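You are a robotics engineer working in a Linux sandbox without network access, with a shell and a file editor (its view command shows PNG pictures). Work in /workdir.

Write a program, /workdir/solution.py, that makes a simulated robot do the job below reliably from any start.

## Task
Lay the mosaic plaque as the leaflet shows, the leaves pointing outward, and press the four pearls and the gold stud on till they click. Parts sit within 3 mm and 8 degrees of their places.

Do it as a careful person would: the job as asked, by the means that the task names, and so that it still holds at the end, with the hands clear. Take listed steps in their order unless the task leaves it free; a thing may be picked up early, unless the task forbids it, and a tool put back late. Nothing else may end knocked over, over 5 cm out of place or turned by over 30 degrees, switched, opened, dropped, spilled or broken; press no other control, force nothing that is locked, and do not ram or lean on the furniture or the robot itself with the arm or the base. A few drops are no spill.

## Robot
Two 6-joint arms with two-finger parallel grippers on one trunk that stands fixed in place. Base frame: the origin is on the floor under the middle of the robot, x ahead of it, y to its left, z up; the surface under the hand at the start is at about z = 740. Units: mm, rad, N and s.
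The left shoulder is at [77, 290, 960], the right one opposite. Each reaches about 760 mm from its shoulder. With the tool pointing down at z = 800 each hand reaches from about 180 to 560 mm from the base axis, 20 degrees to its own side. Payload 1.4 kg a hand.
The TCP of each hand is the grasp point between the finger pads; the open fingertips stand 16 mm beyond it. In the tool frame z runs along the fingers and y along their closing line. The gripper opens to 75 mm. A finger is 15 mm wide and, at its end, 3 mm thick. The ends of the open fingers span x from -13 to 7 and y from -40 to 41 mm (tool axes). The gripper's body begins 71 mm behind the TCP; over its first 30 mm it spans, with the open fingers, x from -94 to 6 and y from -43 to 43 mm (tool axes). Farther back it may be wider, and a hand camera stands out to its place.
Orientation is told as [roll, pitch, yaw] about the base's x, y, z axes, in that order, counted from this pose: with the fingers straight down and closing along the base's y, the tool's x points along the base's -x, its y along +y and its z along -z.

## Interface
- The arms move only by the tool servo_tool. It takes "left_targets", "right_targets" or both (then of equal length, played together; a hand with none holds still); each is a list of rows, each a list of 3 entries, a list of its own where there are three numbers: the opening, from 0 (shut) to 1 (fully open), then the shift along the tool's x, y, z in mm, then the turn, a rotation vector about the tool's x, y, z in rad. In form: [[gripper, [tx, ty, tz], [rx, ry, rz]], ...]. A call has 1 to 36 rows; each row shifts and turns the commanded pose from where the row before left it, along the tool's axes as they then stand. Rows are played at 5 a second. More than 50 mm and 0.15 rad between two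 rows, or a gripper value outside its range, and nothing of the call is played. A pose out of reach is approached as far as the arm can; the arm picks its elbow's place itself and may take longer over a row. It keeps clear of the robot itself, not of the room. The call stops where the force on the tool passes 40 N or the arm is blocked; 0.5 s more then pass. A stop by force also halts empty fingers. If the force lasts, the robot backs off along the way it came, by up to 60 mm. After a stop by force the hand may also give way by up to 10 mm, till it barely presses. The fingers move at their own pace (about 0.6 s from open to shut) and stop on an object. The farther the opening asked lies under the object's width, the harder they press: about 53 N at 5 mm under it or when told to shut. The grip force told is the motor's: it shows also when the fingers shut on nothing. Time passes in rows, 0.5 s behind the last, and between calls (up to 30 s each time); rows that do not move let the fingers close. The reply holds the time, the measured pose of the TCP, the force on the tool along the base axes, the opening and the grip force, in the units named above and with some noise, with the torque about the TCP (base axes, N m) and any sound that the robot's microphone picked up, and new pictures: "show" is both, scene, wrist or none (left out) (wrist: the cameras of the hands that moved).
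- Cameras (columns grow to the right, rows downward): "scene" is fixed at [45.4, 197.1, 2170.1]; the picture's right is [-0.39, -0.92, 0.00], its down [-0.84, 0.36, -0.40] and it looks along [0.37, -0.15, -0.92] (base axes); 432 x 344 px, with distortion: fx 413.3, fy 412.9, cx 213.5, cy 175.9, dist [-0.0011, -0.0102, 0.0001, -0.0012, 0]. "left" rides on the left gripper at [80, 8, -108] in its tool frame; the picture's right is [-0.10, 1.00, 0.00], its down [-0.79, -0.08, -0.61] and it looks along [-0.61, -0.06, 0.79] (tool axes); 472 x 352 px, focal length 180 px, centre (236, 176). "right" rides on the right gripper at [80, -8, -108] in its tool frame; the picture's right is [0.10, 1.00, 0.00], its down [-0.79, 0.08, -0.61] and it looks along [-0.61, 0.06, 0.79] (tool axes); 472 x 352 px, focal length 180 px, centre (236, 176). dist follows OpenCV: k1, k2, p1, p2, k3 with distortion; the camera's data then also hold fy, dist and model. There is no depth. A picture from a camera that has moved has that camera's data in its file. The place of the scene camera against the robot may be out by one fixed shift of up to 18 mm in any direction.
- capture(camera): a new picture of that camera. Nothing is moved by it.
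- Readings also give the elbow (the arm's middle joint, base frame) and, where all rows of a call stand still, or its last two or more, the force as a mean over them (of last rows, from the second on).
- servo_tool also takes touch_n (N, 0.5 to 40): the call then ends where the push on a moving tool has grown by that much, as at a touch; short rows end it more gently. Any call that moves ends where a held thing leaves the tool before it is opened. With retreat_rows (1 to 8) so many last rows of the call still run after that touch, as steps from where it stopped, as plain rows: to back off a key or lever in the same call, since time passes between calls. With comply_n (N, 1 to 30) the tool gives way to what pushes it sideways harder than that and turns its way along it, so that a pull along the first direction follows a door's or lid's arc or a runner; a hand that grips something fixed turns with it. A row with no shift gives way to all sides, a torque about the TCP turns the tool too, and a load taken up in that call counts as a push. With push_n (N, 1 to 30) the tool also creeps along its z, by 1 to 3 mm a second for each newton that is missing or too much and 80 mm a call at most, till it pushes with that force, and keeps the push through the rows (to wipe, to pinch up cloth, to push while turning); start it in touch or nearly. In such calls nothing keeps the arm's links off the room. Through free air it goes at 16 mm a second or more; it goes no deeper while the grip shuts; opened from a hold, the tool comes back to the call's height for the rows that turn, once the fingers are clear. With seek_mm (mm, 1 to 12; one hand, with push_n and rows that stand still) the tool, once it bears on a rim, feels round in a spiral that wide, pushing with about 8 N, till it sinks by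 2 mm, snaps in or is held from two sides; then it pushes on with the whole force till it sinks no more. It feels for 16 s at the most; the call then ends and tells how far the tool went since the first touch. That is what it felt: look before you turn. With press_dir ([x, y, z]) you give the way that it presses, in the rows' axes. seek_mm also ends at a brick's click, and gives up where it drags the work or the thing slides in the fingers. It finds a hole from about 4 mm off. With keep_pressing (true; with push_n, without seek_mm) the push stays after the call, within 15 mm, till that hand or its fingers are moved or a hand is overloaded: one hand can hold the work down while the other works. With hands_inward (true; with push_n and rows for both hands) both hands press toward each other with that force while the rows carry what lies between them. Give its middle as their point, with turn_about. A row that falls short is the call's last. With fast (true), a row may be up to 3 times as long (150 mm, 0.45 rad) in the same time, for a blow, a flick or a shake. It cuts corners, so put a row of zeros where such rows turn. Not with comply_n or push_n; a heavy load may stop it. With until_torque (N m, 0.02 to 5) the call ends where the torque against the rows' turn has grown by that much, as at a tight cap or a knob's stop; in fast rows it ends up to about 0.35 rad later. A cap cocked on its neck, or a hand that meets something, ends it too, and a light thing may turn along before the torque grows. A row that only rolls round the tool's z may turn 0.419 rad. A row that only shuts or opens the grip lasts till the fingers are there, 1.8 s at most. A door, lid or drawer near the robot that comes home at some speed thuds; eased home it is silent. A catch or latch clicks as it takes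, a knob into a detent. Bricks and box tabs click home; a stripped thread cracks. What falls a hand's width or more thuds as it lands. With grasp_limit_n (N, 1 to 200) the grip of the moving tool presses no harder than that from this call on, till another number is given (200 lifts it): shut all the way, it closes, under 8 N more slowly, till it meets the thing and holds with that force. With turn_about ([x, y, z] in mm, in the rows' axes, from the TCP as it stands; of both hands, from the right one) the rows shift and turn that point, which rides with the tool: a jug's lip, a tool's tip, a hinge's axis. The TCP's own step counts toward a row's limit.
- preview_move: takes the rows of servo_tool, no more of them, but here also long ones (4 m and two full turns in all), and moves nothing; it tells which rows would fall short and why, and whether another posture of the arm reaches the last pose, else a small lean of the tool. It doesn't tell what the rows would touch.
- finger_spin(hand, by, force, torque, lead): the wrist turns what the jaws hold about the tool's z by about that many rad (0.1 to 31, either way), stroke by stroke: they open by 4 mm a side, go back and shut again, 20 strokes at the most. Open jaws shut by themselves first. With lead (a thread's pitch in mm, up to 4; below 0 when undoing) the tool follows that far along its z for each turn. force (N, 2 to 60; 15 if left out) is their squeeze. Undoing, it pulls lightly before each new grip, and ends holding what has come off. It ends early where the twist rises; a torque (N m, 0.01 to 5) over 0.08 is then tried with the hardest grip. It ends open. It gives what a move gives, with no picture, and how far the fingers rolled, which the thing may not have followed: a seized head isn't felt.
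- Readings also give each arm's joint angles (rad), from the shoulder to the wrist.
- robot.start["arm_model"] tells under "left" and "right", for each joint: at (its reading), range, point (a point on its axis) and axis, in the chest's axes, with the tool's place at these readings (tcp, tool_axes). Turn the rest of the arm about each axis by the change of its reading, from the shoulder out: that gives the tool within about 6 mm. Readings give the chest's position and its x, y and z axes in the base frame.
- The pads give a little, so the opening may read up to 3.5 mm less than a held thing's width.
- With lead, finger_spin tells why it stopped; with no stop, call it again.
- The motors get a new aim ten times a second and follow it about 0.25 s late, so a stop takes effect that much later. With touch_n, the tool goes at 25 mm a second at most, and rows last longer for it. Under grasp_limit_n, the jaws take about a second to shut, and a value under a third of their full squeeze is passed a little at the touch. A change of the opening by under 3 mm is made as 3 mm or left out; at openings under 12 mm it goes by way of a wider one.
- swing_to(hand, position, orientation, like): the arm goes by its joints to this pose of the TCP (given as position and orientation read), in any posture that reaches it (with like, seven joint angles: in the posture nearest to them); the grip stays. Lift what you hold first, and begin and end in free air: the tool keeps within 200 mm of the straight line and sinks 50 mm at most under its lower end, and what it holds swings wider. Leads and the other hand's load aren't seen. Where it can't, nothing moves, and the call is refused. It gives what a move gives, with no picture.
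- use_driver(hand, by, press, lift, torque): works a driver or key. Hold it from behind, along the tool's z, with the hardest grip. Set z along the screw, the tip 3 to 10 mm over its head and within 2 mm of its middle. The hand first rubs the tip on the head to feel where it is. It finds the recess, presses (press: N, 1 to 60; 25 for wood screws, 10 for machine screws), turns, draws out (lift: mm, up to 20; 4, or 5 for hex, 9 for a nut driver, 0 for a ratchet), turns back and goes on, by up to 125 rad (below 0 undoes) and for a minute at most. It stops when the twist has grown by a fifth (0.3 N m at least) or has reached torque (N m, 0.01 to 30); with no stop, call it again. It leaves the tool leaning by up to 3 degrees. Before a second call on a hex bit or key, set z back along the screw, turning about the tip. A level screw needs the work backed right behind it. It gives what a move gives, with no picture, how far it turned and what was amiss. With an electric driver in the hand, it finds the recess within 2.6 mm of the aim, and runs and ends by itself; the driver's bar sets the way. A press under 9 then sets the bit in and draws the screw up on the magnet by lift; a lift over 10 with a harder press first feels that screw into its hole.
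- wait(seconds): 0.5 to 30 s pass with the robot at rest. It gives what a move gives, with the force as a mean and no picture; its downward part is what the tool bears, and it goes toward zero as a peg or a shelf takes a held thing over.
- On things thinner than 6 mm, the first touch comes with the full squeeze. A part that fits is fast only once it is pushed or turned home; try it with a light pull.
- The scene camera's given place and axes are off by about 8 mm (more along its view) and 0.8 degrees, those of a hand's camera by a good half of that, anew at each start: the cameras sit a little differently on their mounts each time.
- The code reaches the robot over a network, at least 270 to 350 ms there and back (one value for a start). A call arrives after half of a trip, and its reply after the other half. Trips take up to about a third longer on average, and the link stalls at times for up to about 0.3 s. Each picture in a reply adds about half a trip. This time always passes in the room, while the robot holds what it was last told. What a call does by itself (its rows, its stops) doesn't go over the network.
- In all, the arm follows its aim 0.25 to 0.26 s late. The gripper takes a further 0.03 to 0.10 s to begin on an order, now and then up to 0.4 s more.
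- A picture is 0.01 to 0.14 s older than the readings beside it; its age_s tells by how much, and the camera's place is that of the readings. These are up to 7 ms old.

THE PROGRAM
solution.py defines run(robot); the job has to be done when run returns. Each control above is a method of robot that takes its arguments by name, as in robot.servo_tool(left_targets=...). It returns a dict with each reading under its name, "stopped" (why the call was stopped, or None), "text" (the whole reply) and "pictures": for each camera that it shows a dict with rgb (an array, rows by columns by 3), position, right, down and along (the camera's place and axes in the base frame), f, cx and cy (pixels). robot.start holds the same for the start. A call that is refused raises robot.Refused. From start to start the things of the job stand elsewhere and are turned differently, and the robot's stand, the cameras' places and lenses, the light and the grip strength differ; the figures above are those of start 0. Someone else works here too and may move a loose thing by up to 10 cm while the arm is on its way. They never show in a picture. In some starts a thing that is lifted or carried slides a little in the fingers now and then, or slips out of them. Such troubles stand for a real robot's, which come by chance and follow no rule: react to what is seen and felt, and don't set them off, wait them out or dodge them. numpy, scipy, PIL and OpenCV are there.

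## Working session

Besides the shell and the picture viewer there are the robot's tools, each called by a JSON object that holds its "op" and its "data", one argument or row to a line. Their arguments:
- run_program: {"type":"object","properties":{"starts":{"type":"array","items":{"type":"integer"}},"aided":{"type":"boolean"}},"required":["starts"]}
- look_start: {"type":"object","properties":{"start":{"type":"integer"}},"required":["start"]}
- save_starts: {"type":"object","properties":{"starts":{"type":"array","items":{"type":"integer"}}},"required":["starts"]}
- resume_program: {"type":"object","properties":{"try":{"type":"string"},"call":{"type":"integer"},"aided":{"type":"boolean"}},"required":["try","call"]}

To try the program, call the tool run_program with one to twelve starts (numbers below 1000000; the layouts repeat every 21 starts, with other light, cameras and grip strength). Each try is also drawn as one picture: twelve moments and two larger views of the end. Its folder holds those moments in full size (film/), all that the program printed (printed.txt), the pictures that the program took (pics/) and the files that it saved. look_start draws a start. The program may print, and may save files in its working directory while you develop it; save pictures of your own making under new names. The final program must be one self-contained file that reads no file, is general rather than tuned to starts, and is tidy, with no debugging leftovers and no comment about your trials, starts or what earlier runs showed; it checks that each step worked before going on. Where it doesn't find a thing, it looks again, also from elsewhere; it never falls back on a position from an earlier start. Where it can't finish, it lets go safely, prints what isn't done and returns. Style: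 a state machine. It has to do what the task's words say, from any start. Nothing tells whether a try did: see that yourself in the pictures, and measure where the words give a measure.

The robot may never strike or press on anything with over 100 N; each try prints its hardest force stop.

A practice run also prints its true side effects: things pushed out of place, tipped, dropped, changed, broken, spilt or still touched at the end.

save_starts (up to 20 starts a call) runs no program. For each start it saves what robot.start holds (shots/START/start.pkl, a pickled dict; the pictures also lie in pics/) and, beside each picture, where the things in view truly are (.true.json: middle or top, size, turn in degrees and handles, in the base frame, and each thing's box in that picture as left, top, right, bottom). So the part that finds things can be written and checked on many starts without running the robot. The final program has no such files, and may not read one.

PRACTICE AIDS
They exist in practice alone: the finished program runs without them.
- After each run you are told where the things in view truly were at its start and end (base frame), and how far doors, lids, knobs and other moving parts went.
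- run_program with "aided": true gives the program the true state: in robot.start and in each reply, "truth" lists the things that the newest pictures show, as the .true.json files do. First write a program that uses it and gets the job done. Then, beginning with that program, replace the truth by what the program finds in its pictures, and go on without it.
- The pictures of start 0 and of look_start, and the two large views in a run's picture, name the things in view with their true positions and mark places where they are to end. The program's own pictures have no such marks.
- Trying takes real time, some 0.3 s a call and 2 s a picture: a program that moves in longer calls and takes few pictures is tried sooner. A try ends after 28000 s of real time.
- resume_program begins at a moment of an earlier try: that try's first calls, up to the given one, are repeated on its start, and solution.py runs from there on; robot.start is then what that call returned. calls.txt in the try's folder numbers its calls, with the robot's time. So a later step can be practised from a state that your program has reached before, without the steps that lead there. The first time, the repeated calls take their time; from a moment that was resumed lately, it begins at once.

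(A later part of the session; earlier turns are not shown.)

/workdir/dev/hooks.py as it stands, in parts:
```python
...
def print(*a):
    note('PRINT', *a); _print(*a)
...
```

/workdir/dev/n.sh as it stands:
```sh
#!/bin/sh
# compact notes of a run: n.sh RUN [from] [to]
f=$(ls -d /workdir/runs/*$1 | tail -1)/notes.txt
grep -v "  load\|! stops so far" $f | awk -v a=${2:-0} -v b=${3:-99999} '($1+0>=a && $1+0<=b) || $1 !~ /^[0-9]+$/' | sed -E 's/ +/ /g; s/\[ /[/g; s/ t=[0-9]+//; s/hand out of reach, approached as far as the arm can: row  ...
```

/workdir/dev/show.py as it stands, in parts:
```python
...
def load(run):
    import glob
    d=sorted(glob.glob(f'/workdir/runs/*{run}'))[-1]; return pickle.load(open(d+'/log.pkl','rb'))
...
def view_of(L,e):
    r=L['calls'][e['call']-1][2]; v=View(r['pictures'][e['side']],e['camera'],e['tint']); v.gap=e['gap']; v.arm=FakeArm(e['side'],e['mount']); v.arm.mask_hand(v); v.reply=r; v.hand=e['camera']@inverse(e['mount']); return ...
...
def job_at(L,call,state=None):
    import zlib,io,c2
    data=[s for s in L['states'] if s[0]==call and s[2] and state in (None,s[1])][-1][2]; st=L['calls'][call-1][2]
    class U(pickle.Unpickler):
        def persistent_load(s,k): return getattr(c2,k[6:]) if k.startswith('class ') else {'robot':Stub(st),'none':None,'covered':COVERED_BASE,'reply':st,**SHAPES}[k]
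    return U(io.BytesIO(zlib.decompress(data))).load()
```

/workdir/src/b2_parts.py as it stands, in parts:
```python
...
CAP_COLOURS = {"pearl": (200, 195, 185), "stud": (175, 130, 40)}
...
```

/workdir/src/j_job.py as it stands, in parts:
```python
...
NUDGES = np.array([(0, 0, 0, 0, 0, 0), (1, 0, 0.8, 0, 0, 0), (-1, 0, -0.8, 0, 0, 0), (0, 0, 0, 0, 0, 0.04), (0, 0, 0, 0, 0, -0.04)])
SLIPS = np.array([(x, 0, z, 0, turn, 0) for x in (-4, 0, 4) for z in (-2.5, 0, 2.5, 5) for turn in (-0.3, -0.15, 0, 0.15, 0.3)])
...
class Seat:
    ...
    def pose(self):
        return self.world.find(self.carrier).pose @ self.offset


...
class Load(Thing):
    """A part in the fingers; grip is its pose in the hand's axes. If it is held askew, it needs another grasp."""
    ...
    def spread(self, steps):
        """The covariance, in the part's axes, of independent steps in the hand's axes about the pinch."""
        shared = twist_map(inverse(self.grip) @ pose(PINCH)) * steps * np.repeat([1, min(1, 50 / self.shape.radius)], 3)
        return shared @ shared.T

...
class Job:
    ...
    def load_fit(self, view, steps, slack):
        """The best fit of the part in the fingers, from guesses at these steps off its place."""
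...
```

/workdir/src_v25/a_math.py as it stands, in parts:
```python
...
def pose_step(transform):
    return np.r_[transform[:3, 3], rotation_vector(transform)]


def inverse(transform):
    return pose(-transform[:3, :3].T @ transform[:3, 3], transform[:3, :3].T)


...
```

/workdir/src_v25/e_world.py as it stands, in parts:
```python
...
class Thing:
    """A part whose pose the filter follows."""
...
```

```bash
cd /workdir && ls dev | tr '\n' ' ' && cat dev/t93.py && cat dev/t92.py && cat src/b2_parts.py
```

```text
c2.py cal.pkl caps.pkl common.py ed.py ends.py faults.py fingers.pkl geo.py hooks.py kin.py lib0.py lib1.py mont.py n.sh p1.py parts0.py plot.py res.py rp.py show.py stud.py survey.pkl t1.py t10.py t11.py t12.py t13.py t14.py t15.py t16.py t17.py t18.py t19.py t2.py t20.py t21.py t22.py t23.py t24.py t25.py t26.py t27.py t28.py t29.py t3.py t30.py t31.py t32.py t33.py t34.py t35.py t36.py t37.py t38.py t39.py t4.py t40.py t41.py t42.py t43.py t44.py t45.py t46.py t47.py t48.py t49.py t5.py t50.py t51.py t52.py t53.py t6.py t60.py t61.py t62.py t63.py t64.py t65.py t66.py t67.py t68.py t69.py t7.py t70.py t71.py t8.py t80.py t81.py t82.py t83.py t84.py t85.py t86.py t87.py t88.py t89.py t9.py t90.py t91.py t92.py t93.py tiles.pkl # false positives, follow precision and false slips for cap tone variants
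from show import *
def setv(g,a,b):
    for k in CAP_COLOURS:
        S=SHAPES[k]; S.gloss=g; hue=unit(np.array(CAP_COLOURS[k])**1.5); S.emphasis=(a*np.eye(3)-(a-b)*np.outer(hue,hue)).astype(np.float32)
runs=['025_start%d'%s for s in (25,31,32,34,38,40)]
LL=[load(r) for r in runs]
for arg in sys.argv[1:]:
    setv(*eval(arg)); TP={k:[] for k in CAP_COLOURS}; FP={k:[] for k in CAP_COLOURS}; ER={k:[] for k in CAP_COLOURS}; SL=[]; t0=time.time()
    for L in LL:
        j=job_at(L,[s[0] for s in L['states'] if s[1]=='choose'][1],'choose')
        truth={k:[] for k in CAP_COLOURS}; V=L['views']
        for e,n in zip(V,V[1:]):
            if n['load'] and not e['load'] and n['load'][0] in truth:
                v=view_of(L,e); k=n['load'][0]; truth[k].append((min((P for kk,P,_ in e['parts'] if kk==k),key=lambda P:np.linalg.norm(P[:3,3]-v.hand[:3,3])),e['call']))
        for e in V:
            v=view_of(L,e)
            if e['load'] and e['load'][0] in CAP_COLOURS:
                k,g,taken=e['load']; j.arm=v.arm; v.arm.load=Load(k,g,15,False); j.scout.parts=lambda:[Thing(kk,P) for kk,P,_ in e['parts']]
                j.check_cap(v); SL.append(np.abs(v.arm.load.grip-g).max()>1e-6); continue
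            if not 5<e['call']<62: continue
            v.arm.load=None; parts=[Thing(kk,P) for kk,P,_ in e['parts']]; j.scout.parts=lambda:parts
            base=next((t for t in parts if t.kind=='base'),None); lat=next((t for t in parts if t.kind=='lattice'),None)
            for k in CAP_COLOURS:
                for p in blob_points(v,k,base,lat):
                    if np.linalg.norm(p-v.camera[:3,3])>310: continue
                    s=unit(p-v.camera[:3,3]); near=[P for P,c in truth[k] if c>=e['call'] and np.linalg.norm(np.cross(apply(P,CAP_MIDDLE)-v.camera[:3,3],s))<12]
                    if not near and j.scout.explained(v,p): continue
                    g=cap_pose(p,0); f=fit_pose([(v,SHAPES[k])],g,cap_slack(v,g,np.diag(np.square([4,4,4,.25,.25,.01]))),COARSE[1:],[o for o in j.scout.surroundings(v,Thing(k,pose(p))) if o[0] is not SHAPES[k]])
                    if share_shown(v,Thing(k,f.pose))<.9: continue
                    if near:
                        TP[k].append(f.score); d=apply(f.pose,CAP_MIDDLE)-apply(near[0],CAP_MIDDLE)
                        if e['call']>26: ER[k].append(apply(inverse(v.camera),apply(f.pose,CAP_MIDDLE))[:2]/apply(inverse(v.camera),apply(f.pose,CAP_MIDDLE))[2]*180-apply(inverse(v.camera),apply(near[0],CAP_MIDDLE))[:2]/apply(inverse(v.camera),apply(near[0],CAP_MIDDLE))[2]*180)
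                    else: FP[k].append(f.score)
    for k in CAP_COLOURS: print(arg,k,'true n%d'%len(TP[k]),np.percentile(TP[k],[5,25,50]),'false n%d'%len(FP[k]),[int((np.array(FP[k])>t).sum()) for t in (.45,.6,.7,.8)],'px',np.median(ER[k],0),np.median(np.abs(ER[k]-np.median(ER[k],0)),0))
    print('slips',sum(SL),len(SL),'%.0fs'%(time.time()-t0))
from show import *
import itertools
def report(name,R):
    for clip in (0.25,):
      for bias in (0,0.03):
        res={}
        for r,axis in R:
            if not r: continue
            Dd=np.array([np.array(x[4])-.25*np.array(x[5]) for x in r]); Dd=np.minimum(Dd-Dd.min(1,keepdims=True),clip); t=30*round(np.degrees(np.arccos(axis[2].clip(-1,1)))/30)
            for m in (1,3):
                ok=[]
                for I in itertools.combinations(range(len(r)),min(m,len(r))):
                    k=np.argmin(Dd[list(I)].sum(0)+bias*(np.arange(22)>0)); ok.append(r[I[-1]][6][k][:3,2]@axis>.88)
                res.setdefault((t,m),[]).append(np.mean(ok))
        sc=[max(x[3]) for r,_ in R for x in r]; fs=[x[2] for r,_ in R for x in r]
        print(name,clip,bias,' '.join('%d°x%d:%.2f'%(*k,np.mean(v)) for k,v in sorted(res.items())),'score',np.percentile(sc,[5,25,50]),'first',np.percentile(fs,[5,25]))
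for f in sorted(glob.glob('/tmp/stud_*.pkl')): report(f[5:-4],pickle.load(open(f,'rb')))
ref=[5, 8, 0, 10, 9, 7, 0, 9, 19, 1, 0, 0, 0, 14, 0]
R0=pickle.load(open('/tmp/var_0.65,3,.8.pkl','rb')); axes=[unit(np.mean([x[6][k][:3,2] for x in r],0)) for r,k in zip(R0,ref)]
for a in ('0,1.5,.6','0.65,2,.8','0.65,3,.8'): report('pearl'+a,list(zip(pickle.load(open('/tmp/var_%s.pkl'%a,'rb')),axes)))


TABLE = 740.0
BOARD = 8.0
BASE_HEIGHT, BASE_SIDE = 18.0, 203.0
PEG_REACH, PEG_RADIUS, PEG_HEIGHT = 82.0, 2.4, 12.0
LATTICE_SIDE, LATTICE_HEIGHT = 184.0, 5.0
CELL_STEP, CELL_SIDE = 29.7, 34.85
TILE_SIDE, PLATE_HEIGHT, KNOB_HEIGHT = 34.0, 4.6, 15.9
CAP_RADII, CAP_SHOULDER, CAP_HEIGHT, HOLE_RADIUS = {"pearl": 8.0, "stud": 9.6}, 10.0, 15.2, 2.65
CAP_MIDDLE = CAP_HEIGHT / 2 * UP
# A cap rests on its foot, on its wall, on the flank of its dome, or on the top of it; it topples at the brinks between.
CAP_TILTS, CAP_BRINKS = np.radians([0, 90, 121, 180]), np.radians([48, 103, 135])

TILE_COLOURS = {"pegged": ((220, 105, 85), (245, 210, 185)), "daisy": ((215, 190, 70), (238, 238, 215)),
                "leaf": ((65, 150, 140), (160, 215, 170)), "clover": ((150, 110, 185), (228, 210, 235))}
CAP_COLOURS = {"pearl": (200, 195, 185), "stud": (175, 130, 40)}
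CELLS = {"pegged": np.zeros((1, 2)), "daisy": square(2 * CELL_STEP),
         "leaf": circle(2 * CELL_STEP, 4), "clover": square(4 * CELL_STEP)}
PEGS = square(2 * PEG_REACH)
PLATES = ("base", "lattice")


def add_peg(shape, centre, bottom, top):
    profile = [(PEG_RADIUS, bottom), (PEG_RADIUS, top - 1), (PEG_RADIUS - 1, top), (0, top)]
    shape.lathe(profile, CAP_COLOURS["stud"], 8, centre, 10)


def base_shape(pegs_from):
    """The base has its origin on its top face; all other parts have theirs on their underside."""
    shape = Shape(2.5)
    shape.prism([square(BASE_SIDE)], -14.4, 0, (205, 90, 125), -2)
    for centre in PEGS:
        add_peg(shape, centre, pegs_from, PEG_HEIGHT)
    return shape.finish()


def lattice_shape():
    holes = [diamond(CELL_SIDE) + centre for centres in CELLS.values() for centre in centres]
    tip, frame = 3 * CELL_STEP - CELL_SIDE / np.sqrt(2), 85.9
    for y in (-CELL_STEP, CELL_STEP):
        holes += quarter_turns([(tip, y), (frame, y - frame + tip), (frame, y + frame - tip)])
    notch = np.array([(frame, 67.6), (frame, 75.6), (82, 74.5), (78, 75.5)])
    holes += quarter_turns(notch) + quarter_turns(notch[::-1, ::-1])
    holes += [circle(3, 12) + centre for centre in PEGS]
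    corner = LATTICE_SIDE / 2 - 3 + circle(3, 12)[:4]
    shape = Shape(2.5, 0.4)
    shape.prism([np.concatenate(quarter_turns(corner))] + holes, 0, LATTICE_HEIGHT, (235, 233, 220), 0, 4)
    return shape.finish()


def leaf_outline():
    """The leaf points along +x."""
    half = np.array([(18, 0), (12, 3.2), (6, 5.9), (2, 7.4), (-3, 7.9), (-7, 7.05), (-10, 5.7), (-13, 2.5), (-15.2, 0)])
    return np.r_[half, half[-2:0:-1] * (1, -1)]


KNOBS = {"pegged": circle(9.9), "daisy": flower(8, 6.7, 3.35, 4), "leaf": leaf_outline(), "clover": flower(4, 5.05, 5.1, 7)}


def tile_shape(kind, plate_from=0):
    plate, knob = TILE_COLOURS[kind]
    shape = Shape(1.2)
    if plate_from < PLATE_HEIGHT:
        shape.prism([diamond(TILE_SIDE)], plate_from, PLATE_HEIGHT, plate, 1)
    else:
        shape.decal([diamond(TILE_SIDE)], PLATE_HEIGHT, plate, 2)
    shape.decal([diamond(30.75), diamond(28.35)], PLATE_HEIGHT, tuple(np.add(knob, 1)), 3)
    shape.prism([KNOBS[kind]], PLATE_HEIGHT, KNOB_HEIGHT, knob, 5)
    if kind == "pegged":
        add_peg(shape, (0, 0), KNOB_HEIGHT, KNOB_HEIGHT + 7)
    elif kind == "daisy":
        shape.decal([circle(3.55, 12)], KNOB_HEIGHT, (225, 150, 45), 7)
    elif kind == "clover":
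        shape.decal([circle(2.2, 10)], KNOB_HEIGHT, plate, 7)
    else:
        vein = np.array([(-0.55, 0), (4.85, -4.85), (5.4, -4.3), (0.55, 0), (5.4, 4.3), (4.85, 4.85)])
        for outline in [square(1) * (27.3, 0.8) + (0.45, 0)] + [vein + (x, 0) for x in (-9, -4, 1)]:
            shape.decal([outline], KNOB_HEIGHT, (90, 140, 110), 7)
    return shape.finish()


def cap_shape(kind):
    shape, radius = Shape(1.2, 0.75), CAP_RADII[kind]
    dome = [(radius * np.cos(a), CAP_SHOULDER + (CAP_HEIGHT - CAP_SHOULDER) * np.sin(a) ** 1.7)
            for a in np.radians([0, 25, 45, 67, 90])]
    shape.lathe([(0, 0), (radius, 0)] + dome, CAP_COLOURS[kind], 9, sides=24)
    shape.face([np.c_[circle(HOLE_RADIUS, 12), np.zeros(12)]], -UP, (35, 28, 20), 10)
    hue = unit(np.array(CAP_COLOURS[kind]) ** 1.5)
    shape.gloss, shape.emphasis = 0.65, (2.5 * np.eye(3) - 1.7 * np.outer(hue, hue)).astype(np.float32)
    return shape.finish()


SHAPES = {"base": base_shape(0), "lattice": lattice_shape(),
          **{kind: tile_shape(kind) for kind in TILE_COLOURS}, **{kind: cap_shape(kind) for kind in CAP_COLOURS}}
COVERED_BASE = base_shape(LATTICE_HEIGHT)
TILE_TOPS = {kind: tile_shape(kind, PLATE_HEIGHT) for kind in TILE_COLOURS}

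# Cross sections of a finger in tool axes: z, the near and the far x, the outer and the inner y beyond the gap.
FINGER_SECTIONS = ((16, 6.35, -4.37, 2.66, 0), (5, 6.68, -15.27, 4.37, 0.1), (-11.76, 7.11, -29.88, 7.09, 0.92),
                   (-35, 7.47, -50.84, 16.56, 2.39), (-62, 8.0, -81.3, 27.1, 3.5))


def finger_rings(gap):
    return np.array([[[(x, side * (gap / 2 + y), z) for x, y in ((near, inner), (near, outer), (far, outer), (far, inner))]
                      for z, near, far, outer, inner in FINGER_SECTIONS] for side in (-1, 1)])


def finger_shape(gap):
    shape = Shape(1.5, 1.0)
    for rings in finger_rings(gap):
        for a, b in zip(rings, rings[1:]):
            for k in range(4):
                corners = np.array([a[k - 1], a[k], b[k], b[k - 1]])
                normal = unit(np.cross(corners[2] - corners[0], corners[3] - corners[1]))
                normal *= np.sign(normal @ (corners.mean(0) - (a + b).mean(0) / 2))
                shape.face([corners], normal, (45, 43, 40), 0, "finger")
    return shape.finish()
```

```bash
cd /workdir && cat dev/show.py && cat dev/common.py | head -60 && cat dev/hooks.py && cat dev/faults.py && cat dev/ed.py
```

```text
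# usage: show.py run [first last step] [zoom] [crop]   -> v/a.png overlays of logged views
from c2 import *
def load(run):
    import glob
    d=sorted(glob.glob(f'/workdir/runs/*{run}'))[-1]; return pickle.load(open(d+'/log.pkl','rb'))
class FakeArm(Arm):
    def __init__(s,side,mount): s.side,s.mount=side,mount
def view_of(L,e):
    r=L['calls'][e['call']-1][2]; v=View(r['pictures'][e['side']],e['camera'],e['tint']); v.gap=e['gap']; v.arm=FakeArm(e['side'],e['mount']); v.arm.mask_hand(v); v.reply=r; v.hand=e['camera']@inverse(e['mount']); return v
def bodies_of(v,e):
    B=[(SHAPES[k],P,1) for k,P,_ in e['parts']]
    if e['load']: B.append((SHAPES[e['load'][0]],v.hand@e['load'][1],2))
    return B
def sheet(L,calls,z=1.5,crop=0,cols=None,draw=True,out='v/a.png'):
    ims=[];lab=[]
    for e in L['views']:
        if e['call'] in calls:
            v=view_of(L,e); B=bodies_of(v,e) if draw else []
            im=overlay(v,B,z,crop=crop,at=apply(v.hand,[8,0,18])) if crop else overlay(v,B,z)[int(112*z):]
            ims.append(im); lab.append('%d %s %s'%(e['call'],e['side'][0],e['state']))
    mont(ims,cols or max(1,1600//ims[0].shape[1]),out,1,lab)
if __name__=='__main__':
    a=sys.argv; calls=eval('np.r_['+a[2]+']')
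    sheet(load(a[1]),calls,float(a[3]) if len(a)>3 else 1.1,int(a[4]) if len(a)>4 else 0,draw=len(a)<6)
def job_at(L,call,state=None):
    import zlib,io,c2
    data=[s for s in L['states'] if s[0]==call and s[2] and state in (None,s[1])][-1][2]; st=L['calls'][call-1][2]
    class U(pickle.Unpickler):
        def persistent_load(s,k): return getattr(c2,k[6:]) if k.startswith('class ') else {'robot':Stub(st),'none':None,'covered':COVERED_BASE,'reply':st,**SHAPES}[k]
    return U(io.BytesIO(zlib.decompress(data))).load()
import os
os.environ['OMP_NUM_THREADS']='1';os.environ['OPENBLAS_NUM_THREADS']='1'
import sys,pickle,time,glob,json
sys.path.insert(0,'/workdir/dev')
from mont import mont
for f in ['src/a_math.py','src/b_shape.py','src/c_fit.py','dev/parts0.py']: exec(compile(open('/workdir/'+f).read(),f,'exec'))
np.set_printoptions(precision=2,suppress=True,linewidth=200)
def read_cam(p): return pose(p['position'],Rotation.from_matrix(np.c_[p['right'],p['down'],p['along']]).as_matrix())
def dark_mask(v):
    m=(v.rgb.max(2)<75).astype(np.uint8); m[:150]=0; m=cv2.morphologyEx(m,cv2.MORPH_OPEN,np.ones((3,3)))
    n,l=cv2.connectedComponents(m); keep=np.unique(l[255:,130:380]); m=np.isin(l,keep[keep>0]).astype(np.uint8); m[260:]=1
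    return cv2.dilate(m,np.ones((5,5)))
def overlay(v,bodies,z=3,active=None,crop=None):
    im=cv2.resize(v.rgb[:,:,::-1].astype(np.uint8),None,fx=z,fy=z,interpolation=cv2.INTER_CUBIC)
    m=match_edges(v,bodies,active or len(bodies),1,1.5,3000)
    if m is not None:
        for p,g,o in zip(m['pixels'],m['good'],m['offset']):
            cv2.circle(im,tuple(np.round(((p+.5)*z-.5)*4).astype(int)),3,(0,255,0) if g and abs(o)<.7 else (255,0,0),-1,cv2.LINE_AA,2)
        if crop:
            c=(m['pixels'].min(0)+m['pixels'].max(0))/2*z; im=cv2.getRectSubPix(im,(crop,crop),tuple(c))
    return cv2.rotate(im,cv2.ROTATE_180)
def truth(S):
    T=S['truth']; return T['things'] if isinstance(T,dict) else T
def geom_fit(build,g,names,items,iters=6,search=(4,3,2,1.5,1.5,1.5),slack=(30,30,30,.1,.1,.1),verbose=True):
    """items: list of [views, pose]"""
    for it in range(iters):
        sh=build(g); D=[]
        for n in names:
            g2=dict(g); g2[n]+=0.01; dv=(build(g2).vertices-sh.vertices)/0.01
            D.append(dv[sh.edge_ends[:,0]]*(1-sh.edge_share[:,None])+dv[sh.edge_ends[:,1]]*sh.edge_share[:,None])
        D=np.array(D); H=np.eye(len(names))*1.0; b=np.zeros(len(names)); sc=[]
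        s=search[min(it,len(search)-1)]
        for item in items:
            vs,P=item[:2]; sl=item[2] if len(item)>2 else slack
            f=fit_pose(vs,sh,P,sl,((1,s),)); P=item[1]=f.pose; sc.append(f.score)
            Js=[];rs=[];ws=[]
            for v in vs:
                m=match_edges(v,[(sh,P,1)],1,1,s,1000)
                if m is None: continue
                Jp=edge_jacobian(v,P,m['points'],m['normals']); Jg=np.einsum('nk,pnk->np',Jp[:,:3],D[:,m['sample']])
                Js.append(np.c_[Jp,Jg]); rs.append(m['offset']); ws.append(m['good']/(1+(m['offset']/(s*0.5))**2)**2/m['sigma']**2)
            if not Js: continue
            Jm=np.concatenate(Js);r=np.concatenate(rs);w=np.concatenate(ws)
            A=Jm.T@(Jm*w[:,None]); c=Jm.T@(w*r); A[:6,:6]+=np.diag(1/np.array(sl,float)**2)
            X=np.linalg.solve(A[:6,:6],np.c_[A[:6,6:],c[:6]]); H+=A[6:,6:]-A[6:,:6]@X[:,:-1]; b+=c[6:]-A[6:,:6]@X[:,-1]
        d=np.linalg.solve(H,b)
        for n,x in zip(names,d): g[n]+=x
    if verbose: print('score %.2f'%np.mean(sc),{n:round(float(g[n]),2) for n in names})
    return g
def load_views(run):
    S,L=pickle.load(open(f'runs/{run}/log.pkl','rb')); V=[]
    for side,_,_,r in L:
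        p=r['pictures'][side]; v=View(p,read_cam(p)); v.hidden=dark_mask(v); v.r=r; v.side=side; V.append(v)
    return S,V
def geom_fit2(build,g,names,items,searches,hold=1.0):
    """items: dict(views=[(view,arg)],pose,prior,slack)"""
    g0=dict(g)
    for s in searches:
        cache={}
        def get(arg):


# ---- development hooks ----
import pickle, time, traceback, base64, zlib, io
np.set_printoptions(precision=2, suppress=True, linewidth=200)
LOG = dict(calls=[], notes=[], views=[], states=[])
class Spy:
    def __init__(s, robot): s.robot, s.start, s.Refused = robot, robot.start, robot.Refused; LOG['start'] = robot.start
    def __getattr__(s, name):
        def call(**kw):
            try: r = getattr(s.robot, name)(**kw)
            except s.Refused as e: LOG['calls'].append((name, kw, str(e))); raise
            LOG['calls'].append((name, kw, r))
            extra = [l for l in r['text'].split('\n') if not l.startswith(('left_', 'right_', 'chest', 't:', 'head pan', 'left joints', 'right joints', 'picture', 'stops so far')) and l.strip()]
            if extra: note('!', *extra)
            return r
        return call
def note(*a):
    LOG['notes'].append('%d ' % len(LOG['calls']) + ' '.join('%.2f' % x if isinstance(x, float) else str(x) for x in a))
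def dump_job(job):
    class P(pickle.Pickler):
        def persistent_id(s, o):
            if isinstance(o, Spy): return 'robot'
            if isinstance(o, View): return 'none'
            if isinstance(o, Shape): return next((k for k in SHAPES if SHAPES[k] is o), 'covered' if o is COVERED_BASE else 'none')
            if isinstance(o, type) and o.__name__ in globals() and globals()[o.__name__] is o and o.__module__ == __name__: return 'class ' + o.__name__
            if isinstance(o, dict) and 'text' in o: return 'reply'
    b = io.BytesIO(); P(b).dump(job); return zlib.compress(b.getvalue())
def load_job(data, robot):
    class U(pickle.Unpickler):
        def persistent_load(s, k):
            return globals()[k[6:]] if k.startswith('class ') else {'robot': robot, 'none': None, 'covered': COVERED_BASE, 'reply': robot.start, **SHAPES}[k]
    return U(io.BytesIO(zlib.decompress(data))).load()
_study = Job.study
def study(self, view, *a, **k):
    arm = view.arm; load = arm.load; before = load and load.grip; r = _study(self, view, *a, **k)
    LOG['views'].append(dict(call=len(LOG['calls']), side=arm.side, state=LOG['states'][-1][1], camera=view.camera, mount=arm.mount, gap=view.gap, tint=np.median(arm.tints[:12], 0),
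        parts=[(t.kind, t.pose, t.last_view is view) for t in self.scout.parts()], load=load and (load.kind, load.grip, load.__dict__.setdefault('taken', before))))
    if load: note('  load %.2f' % load.score, pose_step(inverse(load.taken) @ load.grip) * [1, 1, 1, 57, 57, 57])
    return r
Job.study = study
_move = Arm.move
def move(self, *hands, **k):
    self.wanted = hands[-1]; return _move(self, *hands, **k)
Arm.move = move
def off(self): return (self.load_offset() * [1, 1, 1, 57, 57, 57]).round(1)
_lower = Job.lower
def lower(self, attempt, *a):
    h = off(self); _lower(self, attempt, *a); note('lower', attempt, off(self)[[0, 1, 2, 5]])
Job.lower = lower
_sits = Scout.sits
def sits(self, view, seat):
    LAST.clear(); r = _sits(self, view, seat)
    if LAST:
        f = min(LAST[1:], key=lambda f: f.misfit); d = inverse(self.laid_poses()[seat]) @ f.pose
        note('sits', seat.kind[:2], r, '%.0f/%.0f z%.1f t%.0f' % (100 * f.score, 100 * LAST[0].score, d[2, 3], 57 * tilt_of(d)))
    return r
Scout.sits = sits
LAST = []; _fit_pose = fit_pose
def fit_pose(*a, **k):
    LAST.append(_fit_pose(*a, **k)); del LAST[:-10]; return LAST[-1]
STOP_AT = None
def drive(self, state=None):
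    state = state or self.calibrate
    while state:
        LOG['states'].append((len(LOG['calls']), state.__name__, dump_job(self) if state.__name__ in ('choose', 'insert', 'press') else None))
        note('>', state.__name__, self.arm.side[0], getattr(self, 'kind', None), 't=%.0f' % self.arm.reply['t'])
        if STOP_AT and STOP_AT(self, state.__name__): break
        state = self.step(state)
_print = print
def print(*a):
    note('PRINT', *a); _print(*a)
RESUME = None
def FIX(job): pass
def run(robot):
    t0 = time.process_time(); spy = Spy(robot)
    try:
        job = load_job(base64.b64decode(RESUME[1]), spy) if RESUME else Job(spy)
        FIX(job)
        drive(job, getattr(job, RESUME[0]) if RESUME else None)
    except Exception: note(traceback.format_exc()); print(traceback.format_exc()[-600:])
    print('calls %d views %d cpu %.0f' % (len(LOG['calls']), len(LOG['views']), time.process_time() - t0))
    pickle.dump(LOG, open('log.pkl', 'wb')); open('notes.txt', 'w').write('\n'.join(LOG['notes']) + '\n')


# ---- fault injection: let some loads go in mid-carry ----
_frng = None; _fcount = [0]
_carry = Job.carry
def carry(self):
    global _frng
    arm = self.arm
    if _frng is None: _frng = np.random.default_rng(int(abs(LOG['start']['left_position'][0]) * 1000) + SEED)
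    if not hasattr(arm.load, 'seen'):
        arm.load.seen = True
        if _fcount[0] < MOST_DROPS and _frng.random() < DROP_CHANCE.get(self.kind, DROP_CHANCE['any']):
            _fcount[0] += 1
            share = _frng.random(); play = arm.play
            def faulty(course, picture=False, **o):
                del arm.play
                n = max(int((len(course) - 8) * share), 1)
                play(course[:n]); note('DROP', self.kind, 'share %.2f' % share, apply(arm.hand @ arm.load.grip, arm.load.shape.middle).round())
                arm.opening = min(arm.gap + 12, 75); play(course[n - 1:n + 2]); arm.opening = 0; play([arm.aim] * 2)
                arm.aim = arm.joints
                raise Trouble('injected drop')
            arm.play = faulty
    try: return _carry(self)
    finally: pass
Job.carry = carry
SEED, MOST_DROPS, DROP_CHANCE = 1, 6, dict(any=0.25, lattice=0.35)
def sub(f,a,b,n=1):
    f=f if '/' in f else '/workdir/src/'+f
    s=open(f).read(); assert a in s,(f,a[:80]); open(f,'w').write(s.replace(a,b,n))
def between(f,a,b,new):
    f=f if '/' in f else '/workdir/src/'+f
    s=open(f).read(); i=s.index(a); j=s.index(b,i+1) if b else len(s); open(f,'w').write(s[:i]+new+s[j:])
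```

```bash
cd /workdir && cat src/a_math.py src/b_shape.py src/c_fit.py
```

```text
import copy

import cv2
import numpy as np
from scipy.spatial.transform import Rotation

cv2.setNumThreads(1)

# ---------------------------------------------------------------------------
# Poses: 4 x 4 matrices, in mm and rad
# ---------------------------------------------------------------------------

UP = np.array([0.0, 0.0, 1.0])
DOWN_AXES = np.diag([-1.0, 1.0, -1.0])
HEADINGS = np.arange(32) * np.pi / 16


def rotation(vector):
    return cv2.Rodrigues(np.asarray(vector, float))[0]


def rotation_vector(matrix):
    return Rotation.from_matrix(matrix[:3, :3]).as_rotvec()


def pose(position=(0, 0, 0), axes=np.eye(3)):
    result = np.eye(4)
    result[:3, :3], result[:3, 3] = axes, position
    return result


def flat_pose(x, y, z, yaw=0.0):
    return pose((x, y, z), rotation(UP * yaw))


def step_pose(step):
    """The pose of a small step: three shifts, then a rotation vector."""
    return pose(step[:3], rotation(step[3:6]))


def pose_step(transform):
    return np.r_[transform[:3, 3], rotation_vector(transform)]


def inverse(transform):
    return pose(-transform[:3, :3].T @ transform[:3, 3], transform[:3, :3].T)


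def apply(transform, points):
    return np.asarray(points, float) @ transform[:3, :3].T + transform[:3, 3]


def apply_each(transforms, points):
    return points @ np.swapaxes(transforms[..., :3, :3], -1, -2) + transforms[..., None, :3, 3]


def yaw_of(transform):
    return np.arctan2(transform[1, 0], transform[0, 0])


def tilt_of(transform):
    return np.arccos(np.clip(transform[2, 2], -1, 1))


def wrap(angle, period=2 * np.pi):
    return (angle + period / 2) % period - period / 2


def unit(vector):
    return vector / (np.linalg.norm(vector, axis=-1, keepdims=True) + 1e-12)


def twist_map(place):
    """The matrix that turns a small step in a pose's axes into a shift and a turn about the origin."""
    result = np.kron(np.eye(2), place[:3, :3])
    result[:3, 3:] = np.cross(place[:3, 3], place[:3, :3].T).T
    return result

# ---------------------------------------------------------------------------
# Shapes of the parts
# ---------------------------------------------------------------------------

class Shape:
    """Coloured faces, with points along their edges for matching against a picture."""

    def __init__(self, spacing, wall_shade=0.6):
        self.spacing, self.wall_shade = spacing, wall_shade
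        self.vertices, self.faces, self.paints = [], [], {}
        self.emphasis, self.gloss = np.eye(3, dtype=np.float32), 0.0

    def tones(self, light):
        """Colours as they are compared; on a glossy part the hue tells more than the brightness."""
        return light * (150 / (light.mean(-1, keepdims=True) + 10)) ** self.gloss @ self.emphasis

    def face(self, outlines, normal, colour, layer, surface=None):
        """Faces of one surface blend into each other; higher layers hide lower ones."""
        loops = []
        for outline in outlines:
            loops.append(len(self.vertices) + np.arange(len(outline)))
            self.vertices.extend(outline)
        rise = int(round(2.4 * normal[2]))
        sector = int(round(np.arctan2(normal[1], normal[0]) / (np.pi / 4))) % 8 if normal[2] < 0.95 else -1
        shade = self.wall_shade + (1 - self.wall_shade) * max(rise, 0) / 2
        paint = self.paints.setdefault((colour, sector, rise), (len(self.paints), np.array(colour) * shade))[0]
        self.faces.append((loops, normal, paint, layer, surface or ("own", len(self.faces))))

    def decal(self, outlines, z, colour, layer):
        self.face([np.c_[o, np.full(len(o), z)] for o in outlines], UP, colour, layer)

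    def prism(self, outlines, bottom, top, colour, layer, top_layer=None):
        """The first outline is the outer one, the others are holes; all run anticlockwise."""
        for index, outline in enumerate(outlines):
            surface = ("wall", len(self.faces))
            for a, b in zip(outline, np.roll(outline, -1, 0)):
                normal = unit(np.array([b[1] - a[1], a[0] - b[0], 0])) * (-1 if index else 1)
                self.face([[(*a, bottom), (*b, bottom), (*b, top), (*a, top)]], normal, colour, layer, surface)
        self.decal(outlines, top, colour, top_layer or layer + 1)

    def lathe(self, profile, colour, layer, centre=(0, 0), sides=20):
        """A round body, from (radius, height) pairs that run from its foot to its top."""
        surface = ("lathe", len(self.faces))
        ring = circle(1, sides)
        for (r0, z0), (r1, z1) in zip(profile, profile[1:]):
            for a, b in zip(ring, np.roll(ring, -1, 0)):
                normal = unit(np.r_[unit(a + b) * (z1 - z0), r0 - r1])
                corners = [(*(centre + a * r0), z0), (*(centre + b * r0), z0),
                           (*(centre + b * r1), z1), (*(centre + a * r1), z1)]
                self.face([corners], normal, colour, layer, surface)

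    def finish(self):
        self.vertices = np.array(self.vertices, float)
        self.middle = (self.vertices.min(0) + self.vertices.max(0)) / 2
        self.radius = np.linalg.norm(self.vertices - self.middle, axis=1).max()
        self.loops = [f[0] for f in self.faces]
        self.normals = np.array([f[1] for f in self.faces])
        self.paint = np.array([f[2] for f in self.faces])
        self.layer = np.array([f[3] for f in self.faces])
        surfaces = {}
        self.surface = np.array([surfaces.setdefault(f[4], len(surfaces)) for f in self.faces])
        self.middles = np.array([self.vertices[loops[0]].mean(0) for loops in self.loops])
        self.colours = np.array([colour for _, colour in self.paints.values()])
        edges = np.array([(a, b, face) for face, loops in enumerate(self.loops)
                          for loop in loops for a, b in zip(loop, np.roll(loop, -1))])
        spans = self.vertices[edges[:, 1]] - self.vertices[edges[:, 0]]
        lengths = np.linalg.norm(spans, axis=1)
        counts = np.ceil(lengths / self.spacing - 1e-6).astype(int)
        owner = np.repeat(np.arange(len(edges)), counts)
        share = np.concatenate([(np.arange(n) + 0.5) / n for n in counts if n])
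        self.edge_ends, self.edge_share = edges[owner, :2], share
        self.edge_points = self.vertices[edges[owner, 0]] + spans[owner] * share[:, None]
        self.edge_spans = spans[owner] / counts[owner, None]
        self.edge_face = edges[owner, 2]
        return self


def circle(radius, sides=20):
    angles = np.arange(sides) * 2 * np.pi / sides
    return radius * np.c_[np.cos(angles), np.sin(angles)]


def square(side):
    return side / 2 * np.array([(1.0, 1), (-1, 1), (-1, -1), (1, -1)])


def diamond(side):
    return circle(side / np.sqrt(2), 4)


def quarter_turns(outline):
    return [np.asarray(outline, float) @ rotation(UP * k * np.pi / 2)[:2, :2].T for k in range(4)]


def flower(petals, reach, radius, steps):
    """The outline of overlapping round petals whose middles lie at the given reach."""
    half = np.pi / petals
    notch = reach * np.cos(half) + np.sqrt(radius ** 2 - (reach * np.sin(half)) ** 2)
    spread = np.arctan2(notch * np.sin(half), notch * np.cos(half) - reach)
    arc = np.linspace(-spread, spread, steps + 1)[:-1]
    petal = reach + radius * np.exp(1j * arc)
    points = np.concatenate([petal * np.exp(2j * half * k) for k in range(petals)])
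    return np.c_[points.real, points.imag]


# ---------------------------------------------------------------------------
# Fitting shapes to a picture
# ---------------------------------------------------------------------------

GAMMA = 1.5
BLUR = 0.8
NEAR = 15.0


def linear_light(rgb):
    return 160 * (rgb / 160) ** GAMMA


class View:
    """A hand camera's picture, with the camera's pose and a mask of what the hand hides."""

    def __init__(self, picture, camera, tint=1.0):
        self.rgb = (np.asarray(picture["rgb"]) / tint).astype(np.float32)
        self.light = linear_light(self.rgb)
        self.focal = float(picture["f"])
        self.centre = np.array([picture["cx"], picture["cy"]]) - 0.5
        self.size = np.array(self.rgb.shape[1::-1])
        self.camera = camera
        self.hidden = np.zeros(self.rgb.shape[:2], np.uint8)

    def pixels(self, local):
        return local[..., :2] / np.maximum(local[..., 2:], 1e-3) * self.focal + self.centre

    def project(self, points):
        return self.pixels(apply(inverse(self.camera), points))

    def rays(self, pixels):
        flat = (np.asarray(pixels, float) - self.centre) / self.focal
        return np.concatenate([flat, np.ones(flat.shape[:-1] + (1,))], -1) @ self.camera[:3, :3].T

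    def on_plane(self, pixels, z):
        rays = self.rays(pixels)
        return self.camera[:3, 3] + rays * (z - self.camera[2, 3]) / np.minimum(rays[..., 2:], -1e-3)

    def shows(self, points, margin=3):
        local = apply(inverse(self.camera), np.atleast_2d(points))
        pixels = self.pixels(local)
        inside = (local[:, 2] > NEAR) & np.all((pixels > margin) & (pixels < self.size - 1 - margin), 1)
        at = np.clip(np.round(pixels), 0, self.size - 1).astype(int)
        return inside & (self.hidden[at[:, 1], at[:, 0]] == 0)


def clip_near(loop):
    kept = []
    for a, b in zip(loop, np.roll(loop, -1, 0)):
        if a[2] >= NEAR:
            kept.append(a)
        if (a[2] >= NEAR) != (b[2] >= NEAR):
            kept.append(a + (b - a) * (NEAR - a[2]) / (b[2] - a[2]))
    return np.array(kept).reshape(-1, 3)


class Sketch:
    """An enlarged drawing of a part of the picture that tells which face lies at each point."""

    def __init__(self, view, bodies, low, high):
        self.low = low
        self.zoom = float(np.clip(1100 / np.sqrt(np.prod(high - low)), 3, 12))
        self.image = np.zeros((np.ceil((high - low) * self.zoom).astype(int) + 1)[::-1], np.uint16)
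        queue, outlines, first_paint, first_surface, colours = [], [], 1, 1, [np.zeros((1, 3))]
        for index, (shape, place, rank) in enumerate(bodies):
            relative = inverse(view.camera) @ place
            local = apply(relative, shape.vertices)
            flat = self.fixed(view.pixels(local))
            outlines.append((local, flat, local[:, 2].min() < NEAR))
            sight = shape.middles - inverse(relative)[:3, 3]
            distance = np.linalg.norm(sight, axis=1)
            for face in np.flatnonzero(np.sum(sight * shape.normals, 1) < 0):
                queue.append((rank, shape.layer[face], -distance[face], index, face,
                              first_paint + shape.paint[face], first_surface + shape.surface[face]))
            first_paint += len(shape.colours)
            first_surface += shape.surface.max() + 1
            colours.append(shape.colours)
        queue.sort()
        self.number = [np.zeros(len(body[0].loops), int) for body in bodies]
        for number, (_, _, _, index, face, _, _) in enumerate(queue, 1):
            self.number[index][face] = number
            local, flat, close = outlines[index]
            loops = bodies[index][0].loops[face]
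            if close:
                loops = [self.fixed(view.pixels(clip_near(local[loop]))) for loop in loops]
            else:
                loops = [flat[loop] for loop in loops]
            loops = [loop for loop in loops if len(loop) > 2]
            if loops:
                cv2.fillPoly(self.image, loops, number, shift=3)
        self.body = np.array([-1] + [entry[3] for entry in queue])
        self.paint = np.array([0] + [entry[5] for entry in queue])
        self.surface = np.array([0] + [entry[6] for entry in queue])
        self.colours = linear_light(np.concatenate(colours))

    def fixed(self, pixels):
        return np.round(np.clip((pixels - self.low) * self.zoom, -6e4, 6e4) * 8).astype(np.int32)

    def faces_at(self, pixels):
        at = np.round((pixels - self.low) * self.zoom).astype(int)
        return self.image[np.clip(at[..., 1], 0, self.image.shape[0] - 1),
                          np.clip(at[..., 0], 0, self.image.shape[1] - 1)]


def visible_edges(view, bodies, active, margin, most):
    """Edge points of the active bodies that the picture should show, with their normals in it."""
    found = []
    for index in range(active):
        shape, place, _ = bodies[index]
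        points = apply(place, shape.edge_points)
        chosen = np.flatnonzero(view.shows(points))
        pixels = view.project(points[chosen])
        along = view.project(points[chosen] + shape.edge_spans[chosen] @ place[:3, :3].T * 0.1) - pixels
        found.append((np.full(len(chosen), index), chosen, points[chosen], pixels, along * 10))
    body, sample, points, pixels, along = (np.concatenate(part) for part in zip(*found))
    if len(pixels) < 6:
        return None
    sketch = Sketch(view, bodies, pixels.min(0) - margin, pixels.max(0) + margin)
    own = np.concatenate([sketch.number[i][bodies[i][0].edge_face[f[1]]] for i, f in enumerate(found)])
    normals = unit(along[:, ::-1] * (1, -1))
    sides = np.array([sketch.faces_at(pixels + normals * side * 1.6 / sketch.zoom) for side in (-1, 1)])
    inner, outer = sides.max(0), sides.min(0)
    seen = np.flatnonzero((own > 0) & (inner >= own) & (outer < own) & (sketch.surface[inner] == sketch.surface[own])
                          & (sketch.surface[outer] != sketch.surface[own]))
    if len(seen) < 6:
        return None
    run = np.cumsum(np.linalg.norm(along[seen], axis=1))
    seen = seen[np.unique(np.floor(run / max(1.5, run[-1] / most)), return_index=True)[1]]
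    return sketch, body[seen], sample[seen], points[seen], pixels[seen], normals[seen]


def match_edges(view, bodies, active, scale, search, most=450):
    """Slide the expected colours across each edge till they match the picture.

    bodies holds (shape, pose, painting rank); edges are taken from the first `active` of them.
    """
    half, step = 6, 0.5 * scale
    edges = visible_edges(view, bodies, active, 6 * scale, most)
    if edges is None:
        return None
    sketch, body, sample, points, pixels, normals = edges
    count = len(pixels)
    across = np.arange(-half, half + 1) * step
    fine = (np.arange(-44, 44) + 0.5) * step / 4
    spread = np.exp(-0.5 * ((across[:, None] - fine) / np.hypot(BLUR, 0.8 * (scale - 1))) ** 2)
    spread = (spread / spread.sum(1, keepdims=True)).astype(np.float32)
    used, paint = np.unique(np.r_[0, sketch.paint[sketch.faces_at(
        pixels[:, None] + normals[:, None] * fine[:, None])].ravel()], return_inverse=True)
    cover = spread @ np.eye(len(used), dtype=np.float32)[paint[1:].reshape(count, -1)]
    backdrop, cover = cover[..., 0], cover[..., 1:]

    reach = int(np.ceil(search / step))
    line = np.arange(-half - reach, half + reach + 1) * step
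    where = (pixels[:, None] + normals[:, None] * line[:, None]).astype(np.float32)
    image = view.light if scale == 1 else cv2.GaussianBlur(view.light, (0, 0), 0.8 * (scale - 1))
    profile = cv2.remap(image, where, None, cv2.INTER_LINEAR, borderMode=cv2.BORDER_REPLICATE)
    profile = bodies[0][0].tones(profile)
    covered = cv2.remap(view.hidden, where, None, cv2.INTER_NEAREST, borderValue=1)[:, reach:-reach] > 0
    weight = (np.cos(np.linspace(-1.25, 1.25, len(across))) ** 2 * ~covered).astype(np.float32)
    weight /= weight.sum(1, keepdims=True) + 1e-6
    windows = np.lib.stride_tricks.sliding_window_view(profile, len(across), 1)

    def without_backdrop(values):
        share = (weight * backdrop)[:, None] @ values / (np.sum(weight * backdrop ** 2, 1) + 1e-4)[:, None, None]
        return values - backdrop[..., None] * share

    nominal = bodies[0][0].tones(sketch.colours[used[1:]].astype(np.float32))
    colours, trust = nominal, np.ones(count, np.float32)
    design = without_backdrop(cover)
    best = np.full(count, reach)
    for attempt in range(2):
        if attempt or search < 2:
            seen = without_backdrop(windows[np.arange(count), best].transpose(0, 2, 1))
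            weighted = (design * (weight * trust[:, None])[..., None]).reshape(-1, len(nominal))
            normal = weighted.T @ design.reshape(-1, len(nominal))
            right = weighted.T @ seen.reshape(-1, 3)
            prior = nominal * np.clip(np.sum(nominal * right, 0) / (np.sum(nominal * (normal @ nominal), 0) + 1), 0.4, 2)
            hold = 0.1 if search < 2 else 2.0
            colours = np.linalg.solve(normal + hold * np.eye(len(nominal)), right + hold * prior).astype(np.float32)
        expected = design @ colours
        energy = np.einsum("nt,ntc->n", weight, expected ** 2)[:, None]
        power = np.einsum("nsct,nt->ns", windows ** 2, weight)
        behind = np.einsum("nsct,nt->nsc", windows, weight * backdrop)
        agreement = np.einsum("nsct,ntc->ns", windows, expected * weight[..., None])
        stiff = 0.02 * energy + 1
        cost = (power - np.sum(behind ** 2, 2) / (np.sum(weight * backdrop ** 2, 1)[:, None] + 1e-4)
                - (agreement + stiff) ** 2 / (energy + stiff) + stiff)
        contrast = power - np.sum(np.einsum("nsct,nt->nsc", windows, weight) ** 2, 2)
        misfit = (np.maximum(cost, 0) + 40) / (contrast + 40)
        best = np.argmin(misfit + 0.15 * (np.arange(-reach, reach + 1) / reach) ** 2 * (search >= 2), 1)
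        best = np.clip(best, 1, 2 * reach - 1)
        before, at, after = (misfit[np.arange(count), best + k] for k in (-1, 0, 1))
        trust = (np.clip(1 - at / 0.7, 0, 1) ** 2).astype(np.float32)
    bend = np.maximum(before + after - 2 * at, 1e-6)
    offset = (best - reach + np.clip((before - after) / (2 * bend), -1, 1)) * step
    sigma = scale * np.sqrt(0.1 ** 2 + 0.06 * at / bend)
    good = (at < 0.6) & (at <= np.minimum(before, after)) & (covered.mean(1) < 0.3)
    return dict(body=body, sample=sample, points=points, pixels=pixels, normals=normals,
                offset=offset, sigma=sigma, good=good, misfit=at, open=covered.mean(1) < 0.3)


def edge_jacobian(view, place, points, normals):
    """How edge points move along their normals when the body takes a step in its own axes."""
    local = apply(inverse(view.camera), points)
    pull = np.c_[normals, -np.sum(normals * local[:, :2], 1) / local[:, 2]] * view.focal / local[:, 2:]
    pull = pull @ view.camera[:3, :3].T @ place[:3, :3]
    return np.c_[pull, np.cross(apply(inverse(place), points), pull)]


class Fit:
    """A fitted pose, with the picture's information and remaining pull on it, and how well the edges agree."""

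    def __init__(self, place, information=np.zeros((6, 6)), pull=np.zeros(6), score=0.0, count=0, misfit=1.0):
        self.pose, self.information, self.pull = place, information, pull
        self.score, self.count, self.misfit = score, count, misfit


COARSE = ((2, 7), (1.5, 4), (1, 2.5), (1, 1.5), (1, 1.5))
FINE = ((1, 3), (1, 1.5), (1, 1.5))
WIDE = ((4, 22), (4, 14), (3, 9)) + COARSE


def fit_pose(sights, guess, slack, stages=FINE, others=(), rank=1, prior=None):
    """Refine a body's pose in one or more (view, shape) pairs.

    slack holds how far the pose may be off the prior (or the guess), in the body's axes: three shifts
    and three turns, or their covariance. others are (shape, pose, rank) of the things around it.
    """
    place = guess
    prior = guess if prior is None else prior
    stiffness = np.linalg.inv(np.diag(np.square(slack)) if np.ndim(slack) == 1 else slack)
    for scale, search in stages:
        matches = [(view, match_edges(view, [(shape, place, rank), *others], 1, scale, search))
                   for view, shape in sights]
        matches = [(view, m) for view, m in matches if m is not None]
        if not matches:
            return Fit(guess)
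        jacobian = np.concatenate([edge_jacobian(view, place, m["points"], m["normals"]) for view, m in matches])
        offset, sigma, good, misfit, exposed = (np.concatenate([m[key] for _, m in matches])
                                                for key in ("offset", "sigma", "good", "misfit", "open"))
        away = pose_step(inverse(prior) @ place)
        step = np.zeros(6)
        for width in np.geomspace(search, 0.45 * scale, 6):
            rest = offset - jacobian @ step
            weight = good / (1 + (rest / width) ** 2) ** 2 / (2 * sigma) ** 2
            information = jacobian.T @ (jacobian * weight[:, None])
            step = np.linalg.solve(information + stiffness, jacobian.T @ (weight * offset) - stiffness @ away)
        place = place @ step_pose(step)
    agree = good & (np.abs(offset - jacobian @ step) < 0.7)
    total = max(exposed.sum(), 1)
    return Fit(place, information, stiffness @ (away + step), agree.sum() / total, int(agree.sum()),
               np.where(agree, misfit, 0.7)[exposed].sum() / total)
```

```bash
cd /workdir && ls runs | tail -25 && cat > dev/t94.py <<'E'
# margins of check_cap on all held views of batch 025/026
from show import *
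from multiprocessing import Pool
def one(r):
    L=load(r); out=[]
    j=job_at(L,[s[0] for s in L['states'] if s[1]=='choose'][1],'choose')
    for e in L['views']:
        if e['load'] and e['load'][0] in CAP_COLOURS:
            v=view_of(L,e); k,g,taken=e['load']; j.arm=v.arm; l=v.arm.load=Load(k,g,15,False); j.scout.parts=lambda:[Thing(kk,P) for kk,P,_ in e['parts']]
            still=j.load_fit(v,NUDGES[:1],l.spread((0.3,0.3,0.3,0.01,0.01,0.01)))
            fit=j.load_fit(v,SLIPS[2::5],l.spread((2,0.5,3,0.02,0.08,0.02)))
            d=pose_step(g@inverse(l.pose)@fit.pose@inverse(g))
            d[:3]=(g@inverse(l.pose)@fit.pose)[:3,3]-g[:3,3]
            out.append((r,e['call'],e['state'],k,still.misfit,still.score,fit.misfit,fit.score,fit.count,d))
    return out
if __name__=='__main__':
    runs=['025_start%d'%s for s in (24,25,27,29,31,32,34,36,38,40,43,54)]
    with Pool(4) as p: R=sum(p.map(one,runs),[])
    print(len(R))
    for x in sorted(R,key=lambda x:x[6]-x[4])[:14]: print(*x[:4],np.array(x[4:9]),x[9]*[1,1,1,57,57,57])
    print(np.percentile([x[4] for x in R],[5,25,50,75,95]))
E
cd dev && nproc && time python3 t94.py
```

```text
023_start30
023_start33
023_start37
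024_start22
024_start33
025_start24
025_start25
025_start27
025_start29
025_start31
025_start32
025_start34
025_start36
025_start38
025_start40
025_start43
025_start54
026_start0
026_start14
026_start18
026_start2
026_start22
026_start5
026_start7
026_start9
2
395
025_start38 38 carry pearl [ 0.55  0.27  0.24  0.77 24.  ] [ 0.91 -0.27  2.17  0.24 -0.06 -0.08]
025_start36 245 grasp stud [ 0.3   0.59  0.02  1.   27.  ] [-2.64  0.28  3.46  0.08  8.02  0.01]
025_start54 235 grasp stud [ 0.35  0.52  0.1   0.89 25.  ] [-2.18 -0.41  2.77  0.2   6.56  0.62]
025_start54 81 insert pearl [ 0.39  0.56  0.16  0.95 38.  ] [-2.69 -0.29  1.29  0.01 -3.47 -0.03]
025_start54 80 carry pearl [ 0.38  0.58  0.17  0.91 32.  ] [-1.57 -0.36  0.06 -0.04 -0.68  0.05]
025_start36 255 carry stud [ 0.29  0.66  0.08  0.97 34.  ] [-2.92 -0.26  4.5   0.05  4.22 -0.03]
025_start25 70 carry pearl [ 0.37  0.58  0.17  0.92 44.  ] [-0.95 -0.55  1.86  0.24  4.75 -0.2 ]
025_start36 235 grasp stud [ 0.21  0.71  0.02  1.   42.  ] [-2.34  0.11  2.93  0.16 -6.32 -0.11]
025_start32 235 carry stud [ 0.36  0.53  0.19  0.82 32.  ] [-4.27  0.16  7.42  0.55 -0.17 -0.52]
025_start38 76 carry pearl [ 0.28  0.73  0.11  1.   33.  ] [-2.23 -0.42  3.34  0.05  0.94 -0.04]
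025_start54 214 set_down stud [ 0.29  0.7   0.13  0.92 45.  ] [ 0.71  0.18 -3.51  0.   -3.15  0.05]
025_start24 335 carry stud [ 0.3   0.68  0.14  0.92 35.  ] [-2.11 -0.28  5.32 -0.19  4.71  0.09]
025_start31 216 carry stud [ 0.28  0.68  0.12  0.89 41.  ] [-4.23  0.42  4.6  -0.2  -2.83  0.08]
025_start54 78 grasp pearl [ 0.38  0.55  0.23  0.85 35.  ] [-2.46 -0.33  2.72 -0.02  1.18  0.01]
[0.08 0.17 0.25 0.32 0.51]
real	0m46.845s
user	1m23.256s
sys	0m0.926s
```

```bash
cd /workdir && W=170 dev/n.sh 025_start38 33 48; W=170 dev/n.sh 025_start36 228 262; cd dev && python3 show.py 025_start38 36:42 5 400
```

```text
 {33 lower 0 [0.4 0.8 2.4 -0. ]} releas<33
34 lattice: approa<34 grasp<35 carry<37 insert<38 {40 lower 0 [1.4 0.2 2.6 -0. ]} press<41 {43 ! heard: snap} releas<44
45 pearl: approa<45 grasp<46 carry<48


231 stud: find_d>231
231 stud: approa>231
232 stud: approa>232 grasp>233 carry>235 set_do>235
238 stud: find_d>238
238 stud: approa>238
239 stud: approa<240
241 stud: approa>242 grasp>243 carry>245 set_do>245
248 stud: find_d>248
248 stud: approa<249
251 stud: approa<251 grasp<252 carry<254 insert<255 {257 lower 0 [-0.5 -0.5 5.5 -0.1]} {260 lower 1 [-0.2 -0.5 0.6 -0.1]} press<260 {261 ! heard: snap} releas<262
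```

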